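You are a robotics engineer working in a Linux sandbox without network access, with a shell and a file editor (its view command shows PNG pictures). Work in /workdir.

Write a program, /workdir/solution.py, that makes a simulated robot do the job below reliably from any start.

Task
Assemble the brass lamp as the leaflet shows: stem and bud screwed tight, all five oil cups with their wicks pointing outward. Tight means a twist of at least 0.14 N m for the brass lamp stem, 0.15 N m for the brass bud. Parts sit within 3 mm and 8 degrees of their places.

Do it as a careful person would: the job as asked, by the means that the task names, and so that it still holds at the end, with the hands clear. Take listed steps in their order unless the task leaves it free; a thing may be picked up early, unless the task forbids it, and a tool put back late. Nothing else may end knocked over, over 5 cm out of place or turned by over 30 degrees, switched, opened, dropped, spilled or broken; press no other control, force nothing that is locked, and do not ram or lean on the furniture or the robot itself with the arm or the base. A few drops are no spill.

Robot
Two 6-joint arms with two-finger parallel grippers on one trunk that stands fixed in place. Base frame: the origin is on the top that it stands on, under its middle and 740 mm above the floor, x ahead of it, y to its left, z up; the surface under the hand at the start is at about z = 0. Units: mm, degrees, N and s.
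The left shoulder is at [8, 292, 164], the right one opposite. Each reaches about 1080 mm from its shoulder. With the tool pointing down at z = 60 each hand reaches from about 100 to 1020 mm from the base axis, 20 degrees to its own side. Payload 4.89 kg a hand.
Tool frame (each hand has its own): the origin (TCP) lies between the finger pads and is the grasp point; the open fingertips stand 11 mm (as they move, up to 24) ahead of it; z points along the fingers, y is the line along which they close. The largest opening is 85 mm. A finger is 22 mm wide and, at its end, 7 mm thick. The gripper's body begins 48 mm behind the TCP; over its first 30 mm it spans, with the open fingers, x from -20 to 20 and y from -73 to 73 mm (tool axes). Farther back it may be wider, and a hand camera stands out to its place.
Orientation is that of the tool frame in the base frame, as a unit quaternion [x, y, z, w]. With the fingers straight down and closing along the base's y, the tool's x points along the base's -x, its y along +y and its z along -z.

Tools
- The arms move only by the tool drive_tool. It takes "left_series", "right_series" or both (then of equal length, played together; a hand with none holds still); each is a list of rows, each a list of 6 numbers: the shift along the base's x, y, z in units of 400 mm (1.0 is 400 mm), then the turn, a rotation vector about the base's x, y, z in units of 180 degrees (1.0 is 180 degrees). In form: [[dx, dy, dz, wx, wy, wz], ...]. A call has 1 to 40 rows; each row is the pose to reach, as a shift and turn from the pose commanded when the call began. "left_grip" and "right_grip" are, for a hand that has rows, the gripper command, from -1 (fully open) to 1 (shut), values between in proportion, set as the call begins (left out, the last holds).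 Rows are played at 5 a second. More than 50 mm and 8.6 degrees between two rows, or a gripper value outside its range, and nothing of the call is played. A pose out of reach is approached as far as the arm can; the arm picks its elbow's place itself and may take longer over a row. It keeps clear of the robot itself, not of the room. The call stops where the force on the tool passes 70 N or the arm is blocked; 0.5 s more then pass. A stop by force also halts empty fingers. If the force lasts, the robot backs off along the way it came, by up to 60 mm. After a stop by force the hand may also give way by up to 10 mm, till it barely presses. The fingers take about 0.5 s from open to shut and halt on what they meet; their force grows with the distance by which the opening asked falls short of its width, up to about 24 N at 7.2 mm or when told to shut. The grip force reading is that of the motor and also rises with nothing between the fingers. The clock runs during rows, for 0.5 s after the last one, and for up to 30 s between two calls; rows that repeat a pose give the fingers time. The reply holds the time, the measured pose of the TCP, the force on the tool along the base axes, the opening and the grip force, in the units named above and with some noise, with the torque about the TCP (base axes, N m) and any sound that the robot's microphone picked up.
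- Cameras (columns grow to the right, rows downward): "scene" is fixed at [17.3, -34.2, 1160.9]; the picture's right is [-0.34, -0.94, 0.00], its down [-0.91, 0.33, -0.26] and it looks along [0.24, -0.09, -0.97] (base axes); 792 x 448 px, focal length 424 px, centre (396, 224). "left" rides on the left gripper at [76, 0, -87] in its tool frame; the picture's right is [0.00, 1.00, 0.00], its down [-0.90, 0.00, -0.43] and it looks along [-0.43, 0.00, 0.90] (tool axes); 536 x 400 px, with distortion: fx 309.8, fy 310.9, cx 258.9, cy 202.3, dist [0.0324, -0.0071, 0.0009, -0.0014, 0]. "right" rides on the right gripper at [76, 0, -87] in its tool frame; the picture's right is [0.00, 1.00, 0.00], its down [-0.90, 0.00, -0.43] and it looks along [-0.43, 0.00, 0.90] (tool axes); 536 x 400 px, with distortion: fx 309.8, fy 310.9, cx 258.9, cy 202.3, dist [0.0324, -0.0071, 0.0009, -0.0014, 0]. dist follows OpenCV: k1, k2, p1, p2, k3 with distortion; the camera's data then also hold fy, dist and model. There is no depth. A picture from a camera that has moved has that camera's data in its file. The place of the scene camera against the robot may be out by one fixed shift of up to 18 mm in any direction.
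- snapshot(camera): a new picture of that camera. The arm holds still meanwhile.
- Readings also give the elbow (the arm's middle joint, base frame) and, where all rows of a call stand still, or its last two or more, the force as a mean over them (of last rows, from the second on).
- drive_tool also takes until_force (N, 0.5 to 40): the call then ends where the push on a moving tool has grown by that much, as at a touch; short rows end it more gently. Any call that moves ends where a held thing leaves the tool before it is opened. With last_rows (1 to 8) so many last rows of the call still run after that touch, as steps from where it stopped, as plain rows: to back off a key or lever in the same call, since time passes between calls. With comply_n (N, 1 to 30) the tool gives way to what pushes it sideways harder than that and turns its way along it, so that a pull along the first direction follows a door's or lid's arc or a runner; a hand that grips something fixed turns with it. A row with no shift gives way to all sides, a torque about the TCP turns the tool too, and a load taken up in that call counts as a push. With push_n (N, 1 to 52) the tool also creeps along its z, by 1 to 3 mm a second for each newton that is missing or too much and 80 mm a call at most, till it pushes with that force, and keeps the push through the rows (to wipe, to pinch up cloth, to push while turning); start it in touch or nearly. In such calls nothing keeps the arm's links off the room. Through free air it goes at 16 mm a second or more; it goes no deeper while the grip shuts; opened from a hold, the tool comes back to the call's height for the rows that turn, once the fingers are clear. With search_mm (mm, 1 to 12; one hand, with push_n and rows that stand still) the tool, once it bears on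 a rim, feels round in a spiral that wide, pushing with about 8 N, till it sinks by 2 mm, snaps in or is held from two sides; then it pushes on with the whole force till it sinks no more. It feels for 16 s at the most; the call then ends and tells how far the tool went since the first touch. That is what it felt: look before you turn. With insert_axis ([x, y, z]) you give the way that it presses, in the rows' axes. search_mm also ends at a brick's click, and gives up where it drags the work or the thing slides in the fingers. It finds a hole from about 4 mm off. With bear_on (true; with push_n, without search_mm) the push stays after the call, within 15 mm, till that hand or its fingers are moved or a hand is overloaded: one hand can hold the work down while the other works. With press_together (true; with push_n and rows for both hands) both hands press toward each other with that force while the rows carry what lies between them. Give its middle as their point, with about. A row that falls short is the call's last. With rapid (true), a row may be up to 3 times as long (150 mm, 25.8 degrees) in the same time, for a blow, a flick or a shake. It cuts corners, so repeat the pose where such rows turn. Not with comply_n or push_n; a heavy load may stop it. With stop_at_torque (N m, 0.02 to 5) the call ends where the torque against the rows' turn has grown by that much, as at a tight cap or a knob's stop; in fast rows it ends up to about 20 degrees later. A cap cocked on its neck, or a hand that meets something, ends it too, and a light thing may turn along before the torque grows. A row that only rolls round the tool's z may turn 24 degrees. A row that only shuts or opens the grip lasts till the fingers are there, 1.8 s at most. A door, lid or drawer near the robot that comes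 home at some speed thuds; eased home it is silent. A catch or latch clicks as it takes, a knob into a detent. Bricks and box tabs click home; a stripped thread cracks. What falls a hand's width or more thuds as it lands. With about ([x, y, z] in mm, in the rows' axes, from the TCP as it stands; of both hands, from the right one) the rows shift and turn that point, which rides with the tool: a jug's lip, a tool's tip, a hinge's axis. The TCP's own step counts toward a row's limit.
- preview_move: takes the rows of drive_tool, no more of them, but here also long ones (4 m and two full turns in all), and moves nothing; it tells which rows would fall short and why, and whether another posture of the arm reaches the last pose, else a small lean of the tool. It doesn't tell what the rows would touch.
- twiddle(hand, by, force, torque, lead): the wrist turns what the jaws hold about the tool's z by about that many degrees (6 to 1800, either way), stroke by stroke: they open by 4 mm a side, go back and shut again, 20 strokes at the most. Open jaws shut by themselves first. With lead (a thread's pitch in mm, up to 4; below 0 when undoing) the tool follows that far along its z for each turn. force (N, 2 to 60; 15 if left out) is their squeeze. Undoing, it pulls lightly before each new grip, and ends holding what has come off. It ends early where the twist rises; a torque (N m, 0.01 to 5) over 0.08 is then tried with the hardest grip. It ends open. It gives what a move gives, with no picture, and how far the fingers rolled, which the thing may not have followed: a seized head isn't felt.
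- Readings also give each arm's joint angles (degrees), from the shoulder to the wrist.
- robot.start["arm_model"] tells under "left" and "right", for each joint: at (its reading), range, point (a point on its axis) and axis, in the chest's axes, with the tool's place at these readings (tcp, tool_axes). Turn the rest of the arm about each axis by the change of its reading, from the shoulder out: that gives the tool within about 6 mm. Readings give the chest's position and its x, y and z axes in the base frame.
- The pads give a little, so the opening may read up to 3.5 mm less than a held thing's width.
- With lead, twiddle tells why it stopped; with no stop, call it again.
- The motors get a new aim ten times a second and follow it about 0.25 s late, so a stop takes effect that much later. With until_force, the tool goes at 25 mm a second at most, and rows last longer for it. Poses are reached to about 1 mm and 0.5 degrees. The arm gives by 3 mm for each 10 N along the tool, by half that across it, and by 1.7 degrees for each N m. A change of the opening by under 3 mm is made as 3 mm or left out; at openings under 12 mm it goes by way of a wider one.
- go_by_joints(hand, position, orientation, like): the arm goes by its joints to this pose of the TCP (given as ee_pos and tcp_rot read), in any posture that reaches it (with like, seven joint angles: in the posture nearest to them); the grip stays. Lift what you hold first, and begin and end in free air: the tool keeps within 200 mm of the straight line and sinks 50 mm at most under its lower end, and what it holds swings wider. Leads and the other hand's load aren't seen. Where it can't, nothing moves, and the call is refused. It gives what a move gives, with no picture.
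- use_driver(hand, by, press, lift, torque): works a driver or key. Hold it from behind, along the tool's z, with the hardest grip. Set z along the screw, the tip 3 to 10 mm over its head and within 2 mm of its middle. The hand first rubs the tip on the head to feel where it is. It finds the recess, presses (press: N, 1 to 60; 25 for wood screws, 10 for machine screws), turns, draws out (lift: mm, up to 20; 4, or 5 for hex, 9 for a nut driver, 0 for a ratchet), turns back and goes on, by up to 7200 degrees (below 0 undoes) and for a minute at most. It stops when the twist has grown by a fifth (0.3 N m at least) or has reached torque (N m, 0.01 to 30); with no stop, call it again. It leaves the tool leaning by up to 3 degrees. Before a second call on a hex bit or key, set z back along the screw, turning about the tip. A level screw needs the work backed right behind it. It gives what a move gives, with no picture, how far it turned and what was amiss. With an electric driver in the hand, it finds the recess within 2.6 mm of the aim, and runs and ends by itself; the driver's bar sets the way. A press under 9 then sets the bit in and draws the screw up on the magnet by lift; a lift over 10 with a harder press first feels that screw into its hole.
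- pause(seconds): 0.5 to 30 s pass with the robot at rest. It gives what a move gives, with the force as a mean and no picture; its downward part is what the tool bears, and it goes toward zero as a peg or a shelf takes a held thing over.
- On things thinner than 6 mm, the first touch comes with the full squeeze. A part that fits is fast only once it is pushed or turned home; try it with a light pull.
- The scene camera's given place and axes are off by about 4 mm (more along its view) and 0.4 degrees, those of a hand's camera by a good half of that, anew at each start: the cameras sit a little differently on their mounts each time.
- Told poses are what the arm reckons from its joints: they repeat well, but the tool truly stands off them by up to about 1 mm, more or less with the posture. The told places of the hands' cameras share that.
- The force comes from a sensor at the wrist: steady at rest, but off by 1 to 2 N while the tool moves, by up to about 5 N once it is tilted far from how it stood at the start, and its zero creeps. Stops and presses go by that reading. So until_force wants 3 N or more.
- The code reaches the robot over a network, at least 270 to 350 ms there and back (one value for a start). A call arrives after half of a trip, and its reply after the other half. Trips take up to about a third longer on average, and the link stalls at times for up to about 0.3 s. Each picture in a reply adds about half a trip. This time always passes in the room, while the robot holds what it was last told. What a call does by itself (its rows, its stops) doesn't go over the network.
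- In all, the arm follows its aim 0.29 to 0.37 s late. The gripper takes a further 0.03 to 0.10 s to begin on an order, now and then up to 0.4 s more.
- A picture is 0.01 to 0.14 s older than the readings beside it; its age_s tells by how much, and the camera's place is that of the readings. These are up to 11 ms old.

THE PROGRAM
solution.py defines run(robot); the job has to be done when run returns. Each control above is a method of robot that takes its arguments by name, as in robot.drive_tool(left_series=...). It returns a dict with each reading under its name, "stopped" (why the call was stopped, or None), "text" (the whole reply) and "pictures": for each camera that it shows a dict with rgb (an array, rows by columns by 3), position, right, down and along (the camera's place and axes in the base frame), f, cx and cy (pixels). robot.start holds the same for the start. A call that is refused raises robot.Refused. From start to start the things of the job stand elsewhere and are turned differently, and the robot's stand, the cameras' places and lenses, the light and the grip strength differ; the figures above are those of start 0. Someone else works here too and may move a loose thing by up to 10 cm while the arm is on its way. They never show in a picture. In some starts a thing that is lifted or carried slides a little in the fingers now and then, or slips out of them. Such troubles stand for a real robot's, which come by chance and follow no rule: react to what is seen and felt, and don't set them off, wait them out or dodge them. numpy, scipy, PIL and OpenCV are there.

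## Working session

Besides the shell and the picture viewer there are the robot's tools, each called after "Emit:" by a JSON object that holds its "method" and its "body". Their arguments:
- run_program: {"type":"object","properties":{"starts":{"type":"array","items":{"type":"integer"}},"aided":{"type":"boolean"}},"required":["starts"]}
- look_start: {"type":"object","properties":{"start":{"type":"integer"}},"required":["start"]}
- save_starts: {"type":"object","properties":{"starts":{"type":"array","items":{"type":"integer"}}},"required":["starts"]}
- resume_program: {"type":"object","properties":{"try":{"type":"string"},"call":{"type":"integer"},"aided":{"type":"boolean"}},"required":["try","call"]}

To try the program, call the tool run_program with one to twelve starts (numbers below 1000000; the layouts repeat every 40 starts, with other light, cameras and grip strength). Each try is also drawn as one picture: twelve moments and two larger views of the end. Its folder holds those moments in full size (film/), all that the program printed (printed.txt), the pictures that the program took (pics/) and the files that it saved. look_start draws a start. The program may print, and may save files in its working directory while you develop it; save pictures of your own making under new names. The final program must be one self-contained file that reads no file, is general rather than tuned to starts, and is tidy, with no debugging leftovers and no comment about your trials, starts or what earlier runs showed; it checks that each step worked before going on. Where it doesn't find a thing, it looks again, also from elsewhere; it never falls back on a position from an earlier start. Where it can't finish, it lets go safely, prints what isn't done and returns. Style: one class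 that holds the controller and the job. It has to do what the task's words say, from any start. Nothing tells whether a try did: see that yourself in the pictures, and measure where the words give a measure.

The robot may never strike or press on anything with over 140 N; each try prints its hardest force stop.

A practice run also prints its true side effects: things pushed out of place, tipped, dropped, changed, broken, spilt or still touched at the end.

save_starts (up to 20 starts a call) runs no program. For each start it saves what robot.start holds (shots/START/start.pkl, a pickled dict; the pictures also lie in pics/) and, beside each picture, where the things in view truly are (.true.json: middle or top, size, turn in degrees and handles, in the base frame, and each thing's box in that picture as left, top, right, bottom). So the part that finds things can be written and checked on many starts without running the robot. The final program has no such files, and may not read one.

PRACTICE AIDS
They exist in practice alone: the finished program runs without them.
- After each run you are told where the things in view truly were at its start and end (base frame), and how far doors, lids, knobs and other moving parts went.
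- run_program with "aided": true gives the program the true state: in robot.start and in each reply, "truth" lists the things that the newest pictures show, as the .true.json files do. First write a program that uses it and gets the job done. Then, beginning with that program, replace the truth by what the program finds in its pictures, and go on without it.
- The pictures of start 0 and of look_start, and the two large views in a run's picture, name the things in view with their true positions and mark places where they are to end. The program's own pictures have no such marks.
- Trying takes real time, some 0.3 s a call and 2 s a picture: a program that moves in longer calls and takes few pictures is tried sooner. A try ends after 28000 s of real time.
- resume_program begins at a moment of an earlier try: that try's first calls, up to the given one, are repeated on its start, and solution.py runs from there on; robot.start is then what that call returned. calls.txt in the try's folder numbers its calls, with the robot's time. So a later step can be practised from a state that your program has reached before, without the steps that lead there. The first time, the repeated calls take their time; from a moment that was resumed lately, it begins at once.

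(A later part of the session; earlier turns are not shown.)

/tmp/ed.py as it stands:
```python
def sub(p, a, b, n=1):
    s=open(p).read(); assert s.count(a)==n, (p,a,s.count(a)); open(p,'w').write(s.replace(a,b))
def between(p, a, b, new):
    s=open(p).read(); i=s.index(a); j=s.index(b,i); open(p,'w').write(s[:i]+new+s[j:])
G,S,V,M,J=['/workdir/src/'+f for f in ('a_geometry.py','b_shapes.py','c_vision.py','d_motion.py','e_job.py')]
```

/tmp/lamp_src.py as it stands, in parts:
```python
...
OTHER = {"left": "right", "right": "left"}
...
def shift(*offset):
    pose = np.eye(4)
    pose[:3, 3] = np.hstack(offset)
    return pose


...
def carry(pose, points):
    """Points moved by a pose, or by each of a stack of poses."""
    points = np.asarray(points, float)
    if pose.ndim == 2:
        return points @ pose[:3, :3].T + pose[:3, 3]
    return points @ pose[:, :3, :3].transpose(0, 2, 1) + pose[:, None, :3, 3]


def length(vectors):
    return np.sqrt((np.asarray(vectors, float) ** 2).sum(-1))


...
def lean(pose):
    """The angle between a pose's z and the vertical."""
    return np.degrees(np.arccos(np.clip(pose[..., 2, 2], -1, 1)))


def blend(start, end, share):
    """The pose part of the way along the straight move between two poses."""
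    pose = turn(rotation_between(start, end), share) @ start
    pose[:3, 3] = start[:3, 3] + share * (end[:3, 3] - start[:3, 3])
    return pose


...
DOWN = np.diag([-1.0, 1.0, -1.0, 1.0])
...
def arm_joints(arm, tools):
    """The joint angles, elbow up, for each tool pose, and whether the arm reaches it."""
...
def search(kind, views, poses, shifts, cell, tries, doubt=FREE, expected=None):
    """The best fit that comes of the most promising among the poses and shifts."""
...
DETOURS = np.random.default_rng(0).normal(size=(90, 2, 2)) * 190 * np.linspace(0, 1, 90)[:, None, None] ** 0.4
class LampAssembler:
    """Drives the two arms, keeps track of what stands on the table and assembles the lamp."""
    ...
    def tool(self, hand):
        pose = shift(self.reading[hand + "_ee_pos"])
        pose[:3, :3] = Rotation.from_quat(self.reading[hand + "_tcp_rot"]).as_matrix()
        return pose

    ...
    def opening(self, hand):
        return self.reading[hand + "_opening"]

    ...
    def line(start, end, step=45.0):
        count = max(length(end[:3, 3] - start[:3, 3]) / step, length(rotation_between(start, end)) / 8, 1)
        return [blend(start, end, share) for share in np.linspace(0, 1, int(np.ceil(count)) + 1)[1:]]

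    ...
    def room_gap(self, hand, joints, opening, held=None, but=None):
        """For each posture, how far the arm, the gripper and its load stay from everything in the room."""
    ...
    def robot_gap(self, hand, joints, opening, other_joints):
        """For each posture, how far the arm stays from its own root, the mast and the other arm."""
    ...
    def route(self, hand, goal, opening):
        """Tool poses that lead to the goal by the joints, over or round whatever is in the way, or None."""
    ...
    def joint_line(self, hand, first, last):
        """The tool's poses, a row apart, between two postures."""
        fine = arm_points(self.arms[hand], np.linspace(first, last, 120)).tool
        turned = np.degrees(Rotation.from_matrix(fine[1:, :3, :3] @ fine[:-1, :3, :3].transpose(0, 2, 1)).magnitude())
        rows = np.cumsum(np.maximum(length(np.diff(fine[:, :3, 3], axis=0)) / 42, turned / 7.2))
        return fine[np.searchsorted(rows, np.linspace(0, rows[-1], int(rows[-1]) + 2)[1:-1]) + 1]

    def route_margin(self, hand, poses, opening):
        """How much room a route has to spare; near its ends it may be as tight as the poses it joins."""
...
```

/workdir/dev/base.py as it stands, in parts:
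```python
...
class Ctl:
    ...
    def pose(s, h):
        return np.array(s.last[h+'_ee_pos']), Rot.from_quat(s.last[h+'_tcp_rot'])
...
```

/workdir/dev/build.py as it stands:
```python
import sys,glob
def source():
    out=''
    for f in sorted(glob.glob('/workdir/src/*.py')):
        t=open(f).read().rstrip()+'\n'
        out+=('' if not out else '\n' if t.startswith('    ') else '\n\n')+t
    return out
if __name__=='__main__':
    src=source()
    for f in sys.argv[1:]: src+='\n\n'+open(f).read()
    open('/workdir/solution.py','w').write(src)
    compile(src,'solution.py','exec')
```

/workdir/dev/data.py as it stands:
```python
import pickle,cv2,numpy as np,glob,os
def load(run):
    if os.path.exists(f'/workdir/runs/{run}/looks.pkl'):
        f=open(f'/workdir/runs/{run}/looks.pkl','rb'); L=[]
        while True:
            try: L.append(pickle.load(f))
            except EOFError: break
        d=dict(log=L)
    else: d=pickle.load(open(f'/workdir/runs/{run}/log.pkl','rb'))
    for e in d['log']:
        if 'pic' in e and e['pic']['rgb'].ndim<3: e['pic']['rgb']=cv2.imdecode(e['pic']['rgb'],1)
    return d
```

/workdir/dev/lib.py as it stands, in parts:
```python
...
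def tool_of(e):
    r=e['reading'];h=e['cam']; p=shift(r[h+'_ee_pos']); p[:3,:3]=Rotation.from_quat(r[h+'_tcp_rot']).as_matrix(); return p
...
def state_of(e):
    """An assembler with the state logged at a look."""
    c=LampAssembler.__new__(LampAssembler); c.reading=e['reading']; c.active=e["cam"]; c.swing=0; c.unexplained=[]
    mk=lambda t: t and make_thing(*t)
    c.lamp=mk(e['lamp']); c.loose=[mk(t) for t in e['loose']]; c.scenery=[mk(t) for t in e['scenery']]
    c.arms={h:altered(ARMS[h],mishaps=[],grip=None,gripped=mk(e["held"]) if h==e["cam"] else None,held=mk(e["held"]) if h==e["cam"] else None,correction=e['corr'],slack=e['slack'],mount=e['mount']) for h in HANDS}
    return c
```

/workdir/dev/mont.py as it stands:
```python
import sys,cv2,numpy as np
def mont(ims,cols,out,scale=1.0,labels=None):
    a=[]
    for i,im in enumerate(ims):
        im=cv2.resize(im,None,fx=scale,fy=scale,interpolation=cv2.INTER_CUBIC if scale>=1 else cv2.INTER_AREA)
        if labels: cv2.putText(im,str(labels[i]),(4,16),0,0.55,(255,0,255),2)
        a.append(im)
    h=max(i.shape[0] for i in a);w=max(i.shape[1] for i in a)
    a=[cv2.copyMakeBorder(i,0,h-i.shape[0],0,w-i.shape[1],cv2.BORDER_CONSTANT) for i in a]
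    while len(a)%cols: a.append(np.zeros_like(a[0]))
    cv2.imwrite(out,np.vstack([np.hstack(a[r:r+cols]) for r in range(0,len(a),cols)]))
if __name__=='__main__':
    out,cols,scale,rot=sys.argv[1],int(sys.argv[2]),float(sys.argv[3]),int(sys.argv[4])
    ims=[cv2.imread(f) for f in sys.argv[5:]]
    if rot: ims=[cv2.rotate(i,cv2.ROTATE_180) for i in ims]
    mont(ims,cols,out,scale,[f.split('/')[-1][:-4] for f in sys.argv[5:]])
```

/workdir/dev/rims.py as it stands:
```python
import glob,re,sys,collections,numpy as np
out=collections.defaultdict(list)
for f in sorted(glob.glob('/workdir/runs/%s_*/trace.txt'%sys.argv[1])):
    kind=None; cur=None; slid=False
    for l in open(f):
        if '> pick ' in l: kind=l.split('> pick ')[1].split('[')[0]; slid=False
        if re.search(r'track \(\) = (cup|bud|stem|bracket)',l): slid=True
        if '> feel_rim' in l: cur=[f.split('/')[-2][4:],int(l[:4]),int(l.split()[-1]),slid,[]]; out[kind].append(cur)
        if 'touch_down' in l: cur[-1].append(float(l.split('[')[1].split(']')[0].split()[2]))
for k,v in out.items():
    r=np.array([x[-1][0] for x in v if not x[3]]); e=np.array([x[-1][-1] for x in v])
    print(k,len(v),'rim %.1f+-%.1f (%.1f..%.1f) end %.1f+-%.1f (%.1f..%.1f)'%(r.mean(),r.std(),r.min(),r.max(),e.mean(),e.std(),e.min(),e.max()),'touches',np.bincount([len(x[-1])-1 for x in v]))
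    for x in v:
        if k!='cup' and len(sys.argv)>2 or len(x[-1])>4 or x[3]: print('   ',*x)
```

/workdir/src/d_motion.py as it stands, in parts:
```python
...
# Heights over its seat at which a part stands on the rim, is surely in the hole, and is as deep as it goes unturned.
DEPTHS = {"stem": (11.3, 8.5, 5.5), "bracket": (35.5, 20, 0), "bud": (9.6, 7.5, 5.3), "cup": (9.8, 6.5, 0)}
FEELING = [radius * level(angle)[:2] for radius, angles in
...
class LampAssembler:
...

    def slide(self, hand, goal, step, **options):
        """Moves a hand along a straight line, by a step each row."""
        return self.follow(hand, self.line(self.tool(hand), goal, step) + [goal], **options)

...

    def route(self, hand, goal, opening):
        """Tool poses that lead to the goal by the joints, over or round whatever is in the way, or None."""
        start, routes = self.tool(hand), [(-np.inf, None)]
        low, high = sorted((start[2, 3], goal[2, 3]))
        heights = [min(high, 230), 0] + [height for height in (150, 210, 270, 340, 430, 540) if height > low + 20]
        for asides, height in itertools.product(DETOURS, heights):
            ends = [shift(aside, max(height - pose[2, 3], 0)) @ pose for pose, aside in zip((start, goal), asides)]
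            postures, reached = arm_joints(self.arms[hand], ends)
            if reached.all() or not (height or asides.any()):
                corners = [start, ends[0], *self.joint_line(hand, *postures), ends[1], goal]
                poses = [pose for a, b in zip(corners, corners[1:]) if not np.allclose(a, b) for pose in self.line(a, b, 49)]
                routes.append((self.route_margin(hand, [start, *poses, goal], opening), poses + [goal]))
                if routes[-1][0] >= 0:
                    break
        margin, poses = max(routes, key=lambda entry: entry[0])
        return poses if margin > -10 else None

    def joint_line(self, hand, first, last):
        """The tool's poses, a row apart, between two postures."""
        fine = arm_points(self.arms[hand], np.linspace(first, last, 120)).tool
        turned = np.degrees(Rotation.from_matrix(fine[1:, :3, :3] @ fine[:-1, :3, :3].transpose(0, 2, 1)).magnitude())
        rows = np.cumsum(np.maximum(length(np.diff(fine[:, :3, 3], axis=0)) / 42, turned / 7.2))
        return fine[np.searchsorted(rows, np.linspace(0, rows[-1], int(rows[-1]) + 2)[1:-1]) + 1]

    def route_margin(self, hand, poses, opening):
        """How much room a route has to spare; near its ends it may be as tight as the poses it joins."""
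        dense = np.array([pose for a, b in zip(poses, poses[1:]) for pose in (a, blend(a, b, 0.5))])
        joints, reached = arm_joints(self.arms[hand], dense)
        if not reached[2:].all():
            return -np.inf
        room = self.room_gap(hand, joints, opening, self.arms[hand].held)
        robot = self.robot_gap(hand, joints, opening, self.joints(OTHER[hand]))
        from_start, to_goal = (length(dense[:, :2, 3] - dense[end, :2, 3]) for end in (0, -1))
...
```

```bash
cd /workdir && cp -r src /tmp/src_033 && cat > /tmp/e3.py <<'EOF'
exec(open('/tmp/ed.py').read())
sub(M,'''DEPTHS = {"stem": (11.3, 8.5, 5.5), "bracket": (35.5, 20, 0), "bud": (9.6, 7.5, 5.3), "cup": (9.8, 6.5, 0)}''',
'''DEPTHS = {"stem": (11, 8.3, 5.3), "bracket": (35.6, 20, 0), "bud": (9.4, 7.3, 5.1), "cup": (11, 7, 0)}''')
between(M,'    def route(','    def joint_line(','''    def route(self, hand, goal, opening):
        """Tool poses that lead to the goal by the joints, over or round whatever is in the way, or None."""
        start, routes = self.tool(hand), [(-np.inf, None)]
        low, high = sorted((start[2, 3], goal[2, 3]))
        heights = [min(high, 230), 0] + [height for height in (150, 210, 270, 340, 430, 540) if height > low + 20]
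        for asides, height in itertools.product(DETOURS, heights):
            ends = [shift(aside, max(height - pose[2, 3], 0)) @ pose for pose, aside in zip((start, goal), asides)]
            postures, reached = arm_joints(self.arms[hand], ends)
            if reached.all() or not (height or asides.any()):
                poses = self.rows([start, ends[0], *self.joint_line(hand, *postures), ends[1], goal], 49)
                routes.append((self.route_margin(hand, poses, opening), poses))
                if routes[-1][0] >= 0:
                    break
        margin, poses = max(routes, key=lambda entry: entry[0])
        if margin <= -10:
            return None
        return self.lowered(hand, poses, opening) if self.arms[hand].held else poses

    def lowered(self, hand, poses, opening):
        """A gentler form of a route for a hand with a load: slower, and between its ends as near the table as is safe."""
        poses = np.array(poses)
        held, places = self.arms[hand].held, poses[:, :2, 3]
        heights = carry(poses @ held.pose, held.shape.points)[..., 2].min(1)
        for level_flight, lowest in itertools.product((60, 110, 170), (55, 85)):
            ceilings = [heights[end] - 2 * np.maximum(length(places - places[end]) - level_flight, 0) for end in (0, -1)]
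            drops = np.maximum(heights - np.maximum(np.maximum(*ceilings), lowest), 0)
            low = self.rows([shift(0, 0, -drop) @ pose for drop, pose in zip(drops, poses)], 30)
            if self.route_margin(hand, low, opening) >= 0:
                return low
        return self.rows(poses, 30)

''')
sub(M,'''    def slide(self, hand, goal, step''','''    def rows(self, corners, step):
        """Poses along straight lines through the corners, with the first and the last one repeated."""
        between = [pose for a, b in zip(corners, corners[1:]) if not np.allclose(a, b) for pose in self.line(a, b, step)]
        return [corners[0], *between, corners[-1]]

    def slide(self, hand, goal, step''')
sub(M,"with the first and the last one repeated","from the first one to the last, which is repeated")
sub(M,"for level_flight, lowest in","for reach, lowest in")
sub(M,"- level_flight, 0)","- reach, 0)")
EOF
python3 /tmp/e3.py; cat > dev/lowtest.py <<'EOF'
exec(open('/workdir/dev/lib.py').read())
import re
for run in sys.argv[1:]:
    L=load(run)['log']
    for a,b in zip(L,L[1:]):
        if a['held'] and a['tag']=='bring' and b['held']:
            c=state_of(a); h=a['cam']; t0=time.time(); goal=tool_of(b)
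            P=c.route(h,goal,c.opening(h))
            if P is None: print(run,'None'); continue
            P=np.array(P); held=c.arms[h].held; z=carry(P@held.pose,held.shape.points)[...,2].min(1); d=length((P@held.pose)[:,:2,3]-c.lamp.pose[:2,3])
            far=d>230
            print(run[4:],held.kind,'rows',len(P),'d0 %.0f'%d[0],'z0 %.0f'%z[0],'max z far %.0f'%(z[far].max() if far.any() else 0),'d where z>110: %.0f'%(d[z>110].max() if (z>110).any() else 0),'%.1fs'%(time.time()-t0))
EOF
python3 dev/lowtest.py 033_start100 033_start102 033_start105 033_start106
```

```text
start100 stem rows 17 d0 239 z0 82 max z far 82 d where z>110: 0 0.0s
start100 bracket rows 30 d0 321 z0 83 max z far 236 d where z>110: 321 0.2s
start100 bud rows 27 d0 352 z0 82 max z far 194 d where z>110: 352 0.1s
start100 cup rows 13 d0 197 z0 47 max z far 0 d where z>110: 154 0.0s
start100 cup rows 22 d0 289 z0 73 max z far 73 d where z>110: 173 0.0s
start100 cup rows 24 d0 297 z0 61 max z far 61 d where z>110: 170 0.1s
start100 cup rows 4 d0 68 z0 194 max z far 0 d where z>110: 68 0.0s
start100 cup rows 21 d0 314 z0 72 max z far 72 d where z>110: 187 0.1s
start100 cup rows 47 d0 388 z0 47 max z far 240 d where z>110: 388 0.2s
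start102 stem rows 17 d0 266 z0 83 max z far 84 d where z>110: 0 0.0s
start102 bracket rows 30 d0 360 z0 82 max z far 252 d where z>110: 360 0.2s
start102 bud rows 26 d0 376 z0 82 max z far 225 d where z>110: 376 0.1s
start102 cup rows 16 d0 185 z0 63 max z far 0 d where z>110: 139 0.0s
start102 cup rows 17 d0 218 z0 56 max z far 0 d where z>110: 188 0.0s
start102 cup rows 18 d0 252 z0 72 max z far 72 d where z>110: 183 0.1s
start102 cup rows 16 d0 172 z0 47 max z far 0 d where z>110: 172 0.0s
start102 cup rows 22 d0 166 z0 62 max z far 0 d where z>110: 166 0.1s
start105 stem rows 19 d0 288 z0 83 max z far 85 d where z>110: 0 0.0s
start105 bracket rows 32 d0 361 z0 83 max z far 245 d where z>110: 361 0.2s
start105 bud rows 26 d0 387 z0 80 max z far 203 d where z>110: 387 0.1s
start105 cup rows 14 d0 237 z0 71 max z far 71 d where z>110: 161 0.0s
start105 cup rows 12 d0 166 z0 63 max z far 0 d where z>110: 132 0.0s
start105 cup rows 28 d0 309 z0 47 max z far 55 d where z>110: 152 0.1s
start105 cup rows 23 d0 422 z0 61 max z far 88 d where z>110: 215 0.0s
start105 cup rows 52 d0 314 z0 25 max z far 402 d where z>110: 304 0.8s
start106 stem rows 15 d0 234 z0 83 max z far 83 d where z>110: 0 0.0s
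start106 bracket rows 26 d0 278 z0 83 max z far 240 d where z>110: 278 0.2s
start106 bud rows 29 d0 323 z0 82 max z far 185 d where z>110: 323 0.1s
start106 cup rows 12 d0 136 z0 62 max z far 0 d where z>110: 126 0.0s
start106 cup rows 17 d0 153 z0 49 max z far 0 d where z>110: 153 0.1s
start106 cup rows 14 d0 170 z0 63 max z far 0 d where z>110: 136 0.0s
start106 cup rows 16 d0 275 z0 73 max z far 73 d where z>110: 165 0.0s
```

```bash
cd /workdir && cat > /tmp/t.py <<'EOF'
exec(open('/workdir/dev/lib.py').read())
_rm=LampAssembler.route_margin
def rm(self,hand,poses,opening):
    dense = np.array([pose for a, b in zip(poses, poses[1:]) for pose in (a, blend(a, b, 0.5))])
    joints, reached = arm_joints(self.arms[hand], dense)
    room = self.room_gap(hand, joints, opening, self.arms[hand].held); robot = self.robot_gap(hand, joints, opening, self.joints(OTHER[hand]))
    r=_rm(self,hand,poses,opening); k=room.argmin(); j=robot.argmin()
    print('  margin %.1f room0 %.0f min %.0f at %s robot0 %.0f min %.0f at %s'%(r,room[0],room[k],np.round(dense[k,:3,3]),robot[0],robot[j],np.round(dense[j,:3,3])))
    return r
LampAssembler.route_margin=rm
L=load('033_start106')['log']
for a,b in zip(L,L[1:]):
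    if a['held'] and a['tag']=='bring' and b['held'] and a['held'][0] in('bud','bracket'):
        c=state_of(a); h=a['cam']; print(a['held'][0],h,np.round(c.tool(h)[:3,3]),np.round(tool_of(b)[:3,3]),[p.kind for p in c.loose]); c.route(h,tool_of(b),c.opening(h))
EOF
python3 /tmp/t.py
```

```text
bracket left [336. 248. 120.] [284. -25. 212.] ['cup', 'cup', 'cup', 'cup', 'bud', 'cup']
  margin -1.4 room0 61 min 19 at [284. -25. 212.] robot0 133 min 133 at [336. 248. 120.]
  margin -9.1 room0 61 min 15 at [292. -11. 209.] robot0 133 min 133 at [336. 248. 120.]
  margin -5.5 room0 61 min 17 at [292. -11. 210.] robot0 133 min 133 at [336. 248. 120.]
  margin -1.4 room0 61 min 19 at [284. -25. 212.] robot0 133 min 133 at [336. 248. 120.]
  margin 1.0 room0 61 min 19 at [284. -25. 212.] robot0 133 min 133 at [336. 248. 120.]
  margin -7.8 room0 61 min 17 at [316.  38. 191.] robot0 133 min 133 at [336. 248. 120.]
  margin -7.8 room0 61 min 17 at [316.  38. 191.] robot0 133 min 133 at [336. 248. 120.]
  margin -3.8 room0 61 min 18 at [292. -11. 212.] robot0 133 min 133 at [336. 248. 120.]
  margin -3.8 room0 61 min 18 at [292. -11. 212.] robot0 133 min 133 at [336. 248. 120.]
  margin -3.8 room0 61 min 18 at [292. -11. 212.] robot0 133 min 133 at [336. 248. 120.]
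  margin -3.8 room0 61 min 18 at [292. -11. 212.] robot0 133 min 133 at [336. 248. 120.]
bud left [214. 286. 114.] [283. -24. 208.] ['cup', 'cup', 'cup', 'cup', 'cup']
  margin -1.2 room0 60 min 19 at [283. -24. 208.] robot0 76 min 76 at [214. 286. 114.]
  margin -5.9 room0 60 min 17 at [286.  -8. 206.] robot0 76 min 76 at [214. 286. 114.]
  margin -3.0 room0 60 min 18 at [285. -16. 208.] robot0 76 min 76 at [214. 286. 114.]
  margin 1.0 room0 60 min 19 at [283. -24. 208.] robot0 76 min 76 at [214. 286. 114.]
  margin -250.0 room0 60 min 0 at [294.  84. 113.] robot0 76 min 76 at [214. 286. 114.]
  margin -216.4 room0 60 min 3 at [294.  88. 119.] robot0 76 min 76 at [214. 286. 114.]
  margin -2.9 room0 60 min 19 at [287.  -9. 208.] robot0 76 min 76 at [214. 286. 114.]
  margin -2.9 room0 60 min 19 at [287.  -9. 208.] robot0 76 min 76 at [214. 286. 114.]
  margin -2.9 room0 60 min 19 at [287.  -9. 208.] robot0 76 min 76 at [214. 286. 114.]
  margin -2.9 room0 60 min 19 at [287.  -9. 208.] robot0 76 min 76 at [214. 286. 114.]
```

```bash
cd /workdir && cat > /tmp/e4.py <<'EOF'
exec(open('/tmp/ed.py').read())
sub(M,'''            ceilings = [heights[end] - 2 * np.maximum(length(places - places[end]) - reach, 0) for end in (0, -1)]
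''','''            ceilings = [heights[end] + extra - 2 * np.maximum(length(places - places[end]) - reach, 0)
                        for end, extra in ((0, 0), (-1, 30))]
''')
sub(M,"itertools.product((60, 110, 170), (55, 85))","itertools.product((50, 100, 160), (55, 95))")
EOF
python3 /tmp/e4.py; python3 dev/lowtest.py 033_start100 033_start101 033_start102 033_start103 033_start104 033_start105 033_start106 | awk '{ if ($12>100 || $2!="cup") print }'
```

```text
start100 stem rows 17 d0 239 z0 82 max z far 82 d where z>110: 0 0.0s
start100 bracket rows 24 d0 321 z0 83 max z far 83 d where z>110: 97 0.1s
start100 bud rows 25 d0 352 z0 82 max z far 95 d where z>110: 155 0.1s
start101 stem rows 13 d0 192 z0 83 max z far 0 d where z>110: 0 0.0s
start101 bracket rows 16 d0 238 z0 83 max z far 83 d where z>110: 141 0.1s
start101 bud rows 18 d0 279 z0 81 max z far 95 d where z>110: 147 0.0s
start102 stem rows 17 d0 266 z0 83 max z far 83 d where z>110: 0 0.0s
start102 bracket rows 24 d0 360 z0 82 max z far 82 d where z>110: 137 0.1s
start102 bud rows 24 d0 376 z0 82 max z far 82 d where z>110: 144 0.0s
start103 stem rows 15 d0 210 z0 83 max z far 0 d where z>110: 0 0.0s
start103 bracket rows 17 d0 252 z0 83 max z far 83 d where z>110: 138 0.1s
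start103 bud rows 20 d0 296 z0 81 max z far 95 d where z>110: 136 0.1s
start104 stem rows 15 d0 217 z0 84 max z far 0 d where z>110: 0 0.0s
start104 bracket rows 21 d0 305 z0 82 max z far 82 d where z>110: 141 0.1s
start104 bud rows 22 d0 316 z0 81 max z far 81 d where z>110: 142 0.1s
start105 stem rows 19 d0 288 z0 83 max z far 83 d where z>110: 0 0.0s
start105 bracket rows 27 d0 361 z0 83 max z far 83 d where z>110: 90 0.1s
start105 bud rows 23 d0 387 z0 80 max z far 80 d where z>110: 143 0.0s
start105 cup rows 52 d0 314 z0 25 max z far 402 d where z>110: 304 0.8s
start106 stem rows 15 d0 234 z0 83 max z far 83 d where z>110: 0 0.0s
start106 bracket rows 21 d0 278 z0 83 max z far 83 d where z>110: 147 0.1s
start106 bud rows 29 d0 323 z0 82 max z far 82 d where z>110: 144 0.1s
```

```bash
cd /workdir && cat dev/moved.py; python3 dev/moved.py $(cd runs; ls -d 01[5-9]_* 02[0-79]_* 03[0-3]_*) 2>/dev/null | cut -c1-170 | head -60
```

```text
exec(open('/workdir/dev/lib.py').read())
for run in sys.argv[1:]:
    L=load(run)['log']; last={}
    for i,e in enumerate(L):
        for t in e['truth']:
            if 'cup' in t['name'] and 'board' not in t['name']: continue
            k=t['name']; c=np.array(t['centre'])
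            if k in last and length(c-last[k][0])>3 and not (e['held'] and e['held'][0] in k) and c[2]<100 and last[k][0][2]<100: print(run,k,last[k],'->',c,i,round(e['reading']['time']),e['tag'],e['cam'],e['reading'][e['cam']+'_ee_pos'])
            last[k]=(c,i,round(e['reading']['time']))
```

```bash
cd /workdir && ls runs | tr '\n' ' ' | cut -c1-2500; echo; for r in $(cd runs; ls -d 0*); do [ -f runs/$r/looks.pkl ] && python3 - <<EOF
import pickle
f=open('runs/$r/looks.pkl','rb'); last=None; cups=None
while True:
    try: e=pickle.load(f)
    except Exception: break
    for t in e['truth']:
        if t['name'].endswith('foot'):
            c=t['centre']
            if last and abs(c[0]-last[0][0])+abs(c[1]-last[0][1])>15: print('$r',last,'->',c,round(e['reading']['time']),e['tag'],e['lamp'] and len(e['lamp'][0]),e['held'] and e['held'][0])
            last=(c,round(e['reading']['time']),e['tag'])
EOF
done
```

```text
002_start1 004_start0 005_start0 006_start0 007_start0 008_start0 009_start0 010_start0 011_start0 012_start10 012_start17 012_start2 012_start8 013_start28 013_start9 014_start28 015_start28 016_start28 017_start9 018_start22 018_start28 018_start3 018_start9 019_start22 019_start28 019_start3 019_start9 020_start15 020_start22 020_start24 020_start28 020_start8 020_start9 021_start15 021_start17 021_start2 021_start20 021_start38 021_start7 021_start8 022_start17 022_start2 022_start20 022_start22 022_start38 022_start8 023_start17 023_start2 023_start20 023_start38 023_start7 023_start8 024_start17 025_start7 026_start7 027_start40 027_start41 027_start44 027_start45 027_start46 027_start50 027_start51 028_start40 029_start52 029_start53 029_start54 029_start56 029_start58 029_start59 029_start61 030_start63 030_start65 030_start66 030_start67 030_start69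 030_start70 030_start71 031_start72 031_start73 031_start74 031_start75 031_start76 031_start77 031_start79 032_start110 032_start80 032_start83 032_start85 032_start92 032_start96 032_start99 033_start100 033_start101 033_start102 033_start103 033_start104 033_start105 033_start106 

032_start80 ([277.0, 55.0, 24.0], 555, 'bring') -> [288.0, 62.0, 24.0] 573 look_round 3 None
032_start83 ([283.0, -47.0, 24.0], 159, 'sight_seat') -> [312.0, -33.0, 24.0] 173 look_round 1 None
032_start85 ([338.0, 54.0, 24.0], 161, 'sight_seat') -> [302.0, 66.0, 24.0] 175 look_round 1 None
```

```bash
cd /workdir && ls runs/*/looks.pkl | wc -l; ls runs/*/looks.pkl | head -3; ls runs/033_start100; for d in runs/0*; do [ -f $d/trace.txt ] && python3 - <<EOF
import re,numpy as np
last=None
for l in open('$d/trace.txt'):
    m=re.search(r'= lamp(\d)\[(.*?)\].* q (\S+)',l)
    if m and float(m.group(3))>0.3:
        p=np.array([float(x) for x in m.group(2).split()])
        if last is not None and np.hypot(*(p-last[0])[:2])>25: print('$d',last[1],last[0],'->',l[:4],p,'lamp',m.group(1))
        last=(p,l[:4])
EOF
done
```

```text
76
runs/018_start22/looks.pkl
runs/018_start28/looks.pkl
runs/018_start3/looks.pkl
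calls.txt
film
film.png
looks.pkl
pics
printed.txt
solution.py
trace.txt
runs/032_start83   90 [282.6 -45.8  -0. ] ->  192 [311.8 -31.4  -0.6] lamp 1
runs/032_start85   91 [338.1  54.5   0. ] ->  194 [301.3  66.5  -0.5] lamp 1
```

```bash
cd /workdir && cat > /tmp/t.py <<'EOF'
import pickle,glob,numpy as np
LAY=pickle.load(open('dev/layouts.pkl','rb'))
for p in sorted(glob.glob('runs/*/looks.pkl')):
    s=int(p.split('start')[1].split('/')[0]); f=open(p,'rb'); c0=[t['centre'] for t in LAY[s%40] if t['name'].endswith('foot')][0]
    seen=[]
    while True:
        try: e=pickle.load(f)
        except Exception: break
        for t in e['truth']:
            if t['name'].endswith('foot'): seen.append((round(e['reading']['time']),t['centre']))
    far=[x for x in seen if np.hypot(*np.subtract(x[1],c0)[:2])>25]
    if far: print(p,c0,far[0],seen[0])
EOF
python3 /tmp/t.py
```

```text
runs/032_start83/looks.pkl [283.0, -47.0, 24.0] (173, [312.0, -33.0, 24.0]) (11, [283.0, -47.0, 24.0])
runs/032_start85/looks.pkl [339.0, 54.0, 24.0] (175, [302.0, 66.0, 24.0]) (11, [339.0, 54.0, 24.0])
```

```bash
cd /workdir; for r in 012_start10 012_start17 012_start2 012_start8 013_start28 013_start9 011_start0; do ls runs/$r | tr '\n' ' '; grep -h -i "foot" runs/$r/printed.txt | head -3 | cut -c1-200; done
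```

```text
calls.txt film film.png log.pkl pics printed.txt solution.py [41 39] foot left [ 310. -117.   25.] views 4
    n = t['name']; c = np.array(t['centre']); z0 = t['foot_top_z'][0]; yaw = t['yaw']
KeyError: 'foot_top_z'
calls.txt film film.png log.pkl pics printed.txt solution.py [42 40] foot left [280. -19.  25.] views 4
[112 105] foot right [280. -19.  25.] views 4
calls.txt film film.png log.pkl pics printed.txt solution.py [40 42] foot left [249. -18.  25.] views 4
[107 107] foot right [249. -18.  25.] views 4
calls.txt film film.png log.pkl pics printed.txt solution.py [42 45] foot left [309. -15.  25.] views 4
[111 110] foot right [309. -15.  25.] views 4
calls.txt film film.png log.pkl pics printed.txt solution.py [31 34] [('foot', [324.0, -155.0, 0.0]), ('bracket', [370.0, 160.0, 20.0]), ('cup', [30.0, -193.0, 0.0]), ('cup', [161.0, -518.0, 0.0]), ('cup', [330.0, -395.0, 9.0]), ('cup', [553.0, -419.0, 0.0]), (
[183 177] [('mp foot', [325.0, -155.0, 24.0], -113.0, 0, [0.0, 47.0]), ('mp stem', [325.0, -155.0, 96.0], -87.0, 0, [36.0, 157.0])]
[224 230] [('mp foot', [325.0, -155.0, 24.0], -113.0, 0, [0.0, 47.0]), ('bracket', [320.0, -152.0, 134.0], -124.0, 0, [121.0, 147.0]), ('mp stem', [325.0, -155.0, 96.0], -87.0, 0, [36.0, 157.0])]
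calls.txt film film.png log.pkl pics printed.txt solution.py [27 30] [('foot', [293.0, -15.0, 0.0]), ('bracket', [375.0, 220.0, 20.0]), ('cup', [262.0, -164.0, 0.0]), ('cup', [128.0, -111.0, 0.0]), ('cup', [328.0, -293.0, 9.0]), ('cup', [455.0, 42.0, 0.0]), ('c
[170 165] [('mp foot', [293.0, -14.0, 24.0], -87.0, 0, [0.0, 47.0]), ('mp stem', [293.0, -14.0, 96.0], -87.0, 0, [36.0, 157.0])]
[235 242] [('mp foot', [293.0, -14.0, 24.0], -87.0, 0, [0.0, 47.0]), ('bracket', [288.0, -11.0, 134.0], -122.0, 0, [121.0, 147.0]), ('mp stem', [293.0, -14.0, 96.0], -87.0, 0, [36.0, 157.0])]
calls.txt film film.png pics printed.txt solution.py survey.pkl 
```

```bash
cd /workdir && cat > /tmp/e5.py <<'EOF'
exec(open('/tmp/ed.py').read())
sub(M,'''        start, routes = self.tool(hand), [(-np.inf, None)]
''','''        start, held, routes = self.tool(hand), self.arms[hand].held, [(-np.inf, None)]
''')
sub(M,'''        for asides, height in itertools.product(DETOURS, heights):
''','''        for asides, height in sorted(itertools.product(DETOURS, heights), key=lambda way: bool(held) and way[1] > 300):
''')
sub(M,"if self.arms[hand].held else poses","if held else poses")
EOF
python3 /tmp/e5.py; python3 dev/lowtest.py 033_start105 031_start77 030_start69 033_start102 | awk '{ if ($12>90) print }'
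```

```text
start105 cup rows 23 d0 422 z0 61 max z far 95 d where z>110: 174 0.0s
start105 cup rows 43 d0 314 z0 25 max z far 211 d where z>110: 324 2.4s
start77 cup rows 18 d0 231 z0 56 max z far 95 d where z>110: 206 0.1s
start77 cup rows 20 d0 357 z0 48 max z far 95 d where z>110: 177 0.0s
start77 cup rows 20 d0 338 z0 48 max z far 95 d where z>110: 166 0.0s
start69 bud rows 22 d0 326 z0 82 max z far 95 d where z>110: 141 0.1s
start69 cup rows 37 d0 445 z0 61 max z far 243 d where z>110: 445 0.1s
start69 cup rows 39 d0 455 z0 42 max z far 240 d where z>110: 455 0.1s
```

```bash
cd /workdir && cat > /tmp/t.py <<'EOF'
exec(open('/workdir/dev/lib.py').read())
_rm=LampAssembler.route_margin
def rm(self,hand,poses,opening):
    dense = np.array([pose for a, b in zip(poses, poses[1:]) for pose in (a, blend(a, b, 0.5))])
    joints, reached = arm_joints(self.arms[hand], dense)
    room = self.room_gap(hand, joints, opening, self.arms[hand].held); robot = self.robot_gap(hand, joints, opening, self.joints(OTHER[hand]))
    r=_rm(self,hand,poses,opening); k=room.argmin(); j=robot.argmin()
    print('  margin %.1f room0 %.0f min %.0f at %s robot0 %.0f min %.0f at %s'%(r,room[0],room[k],np.round(dense[k,:3,3]),robot[0],robot[j],np.round(dense[j,:3,3])))
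    return r
LampAssembler.route_margin=rm
L=load('030_start69')['log']
for a,b in zip(L,L[1:]):
    if a['held'] and a['tag']=='bring' and b['held'] and a['held'][0] in('cup') and tool_of(a)[1,3]<-380:
        c=state_of(a); h=a['cam']; print(a['held'][0],h,np.round(c.tool(h)[:3,3]),np.round(tool_of(b)[:3,3]),lean(tool_of(b)@DOWN),[p.kind for p in c.loose]); c.route(h,tool_of(b),c.opening(h))
EOF
python3 /tmp/t.py
```

```text
(no output)
```

```bash
cd /workdir && sed -i 's/tool_of(a)\[1,3\]<-380/length((tool_of(a)-a["lamp"][1])[:2,3])>400/' /tmp/t.py && python3 /tmp/t.py
```

```text
cup right [ 635. -270.   94.] [237.  29. 244.] 15.112241502928999 ['cup']
  margin -9.2 room0 22 min 16 at [ 615. -233.  233.] robot0 180 min 178 at [ 558. -153.  238.]
  margin -350.9 room0 22 min -10 at [ 596. -198.  122.] robot0 180 min 178 at [ 561. -151.  141.]
  margin -250.0 room0 22 min 0 at [ 616. -233.  159.] robot0 180 min 178 at [ 560. -153.  181.]
  margin -194.0 room0 22 min 6 at [ 615. -233.  214.] robot0 180 min 178 at [ 559. -153.  224.]
  margin 1.0 room0 22 min 22 at [ 635. -270.  160.] robot0 180 min 178 at [ 558. -153.  275.]
  margin -495.6 room0 22 min -25 at [ 593. -198.   88.] robot0 180 min 178 at [ 558. -153.   88.]
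  margin -278.8 room0 22 min -3 at [ 599. -207.  128.] robot0 180 min 178 at [ 558. -153.  128.]
  margin -468.4 room0 22 min -22 at [ 593. -198.   94.] robot0 180 min 178 at [ 558. -153.   88.]
  margin -278.8 room0 22 min -3 at [ 599. -207.  128.] robot0 180 min 178 at [ 558. -153.  128.]
  margin -468.4 room0 22 min -22 at [ 593. -198.   94.] robot0 180 min 178 at [ 558. -153.   94.]
  margin -278.8 room0 22 min -3 at [ 599. -207.  128.] robot0 180 min 178 at [ 558. -153.  128.]
cup right [ 441. -378.   72.] [281.  91. 248.] 15.242768158748593 []
  margin -0.7 room0 22 min 22 at [ 441. -378.   72.] robot0 178 min 178 at [ 441. -378.   72.]
  margin -250.0 room0 22 min 0 at [400. -43. 174.] robot0 178 min 178 at [ 441. -378.   72.]
  margin -174.9 room0 22 min 8 at [383. -27. 208.] robot0 178 min 178 at [ 441. -378.   72.]
  margin -3.4 room0 22 min 22 at [335.  36. 236.] robot0 178 min 178 at [ 441. -378.   72.]
  margin 1.0 room0 22 min 22 at [ 441. -378.   72.] robot0 178 min 178 at [ 441. -378.   72.]
  margin -467.2 room0 22 min -22 at [381. -29.  92.] robot0 178 min 178 at [ 441. -378.   72.]
  margin -250.0 room0 22 min 0 at [401. -65. 132.] robot0 178 min 178 at [ 441. -378.   72.]
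  margin -385.0 room0 22 min -14 at [401. -65.  92.] robot0 178 min 178 at [ 441. -378.   72.]
  margin -250.0 room0 22 min 0 at [401. -65. 132.] robot0 178 min 178 at [ 441. -378.   72.]
  margin -2.2 room0 22 min 22 at [ 441. -378.   72.] robot0 178 min 178 at [ 441. -378.   72.]
  margin -2.1 room0 22 min 22 at [ 441. -378.   72.] robot0 178 min 178 at [ 441. -378.   72.]
```

```bash
cd /workdir && python3 - <<'EOF'
exec(open('/tmp/ed.py').read())
sub(M,"self.route_margin(hand, low, opening) >= 0","self.route_margin(hand, low, opening) > -4")
EOF
python3 dev/build.py dev/trace.py && awk 'length>130' solution.py | grep -v "_say\|TR\." | cut -c1-60 | head -20
```

```text
    return np.sqrt(sum((found - own).astype(np.float32) ** 2
    view = SimpleNamespace(pose=shift(thing.shape.middle + m
    return search(kind, views, shift(spot[:2], 0) @ attitude
            onward = [shift(0, 0, 20) @ way[3]] if grip.open
            return '%s%s lean %.1f yaw %.1f' % (k, x.pose[:3
        if hasattr(x, 'grip') and hasattr(x.grip, 'move'): r
        if hasattr(x, 'grip'): return 'plan(%s sw%d cost %.0
    p = shift(t['centre'][0], t['centre'][1], t['foot_top_z'
    return ' <err %s%s>' % (x.pose[:3, 3]-p[:3, 3], ' %.0f' 
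    return '| %s F %s op %.1f %s' % (r[hand+'_ee_pos'], r[ha
for _n in ('survey', 'track_held', 'calibrate', 'find', 'exa
```

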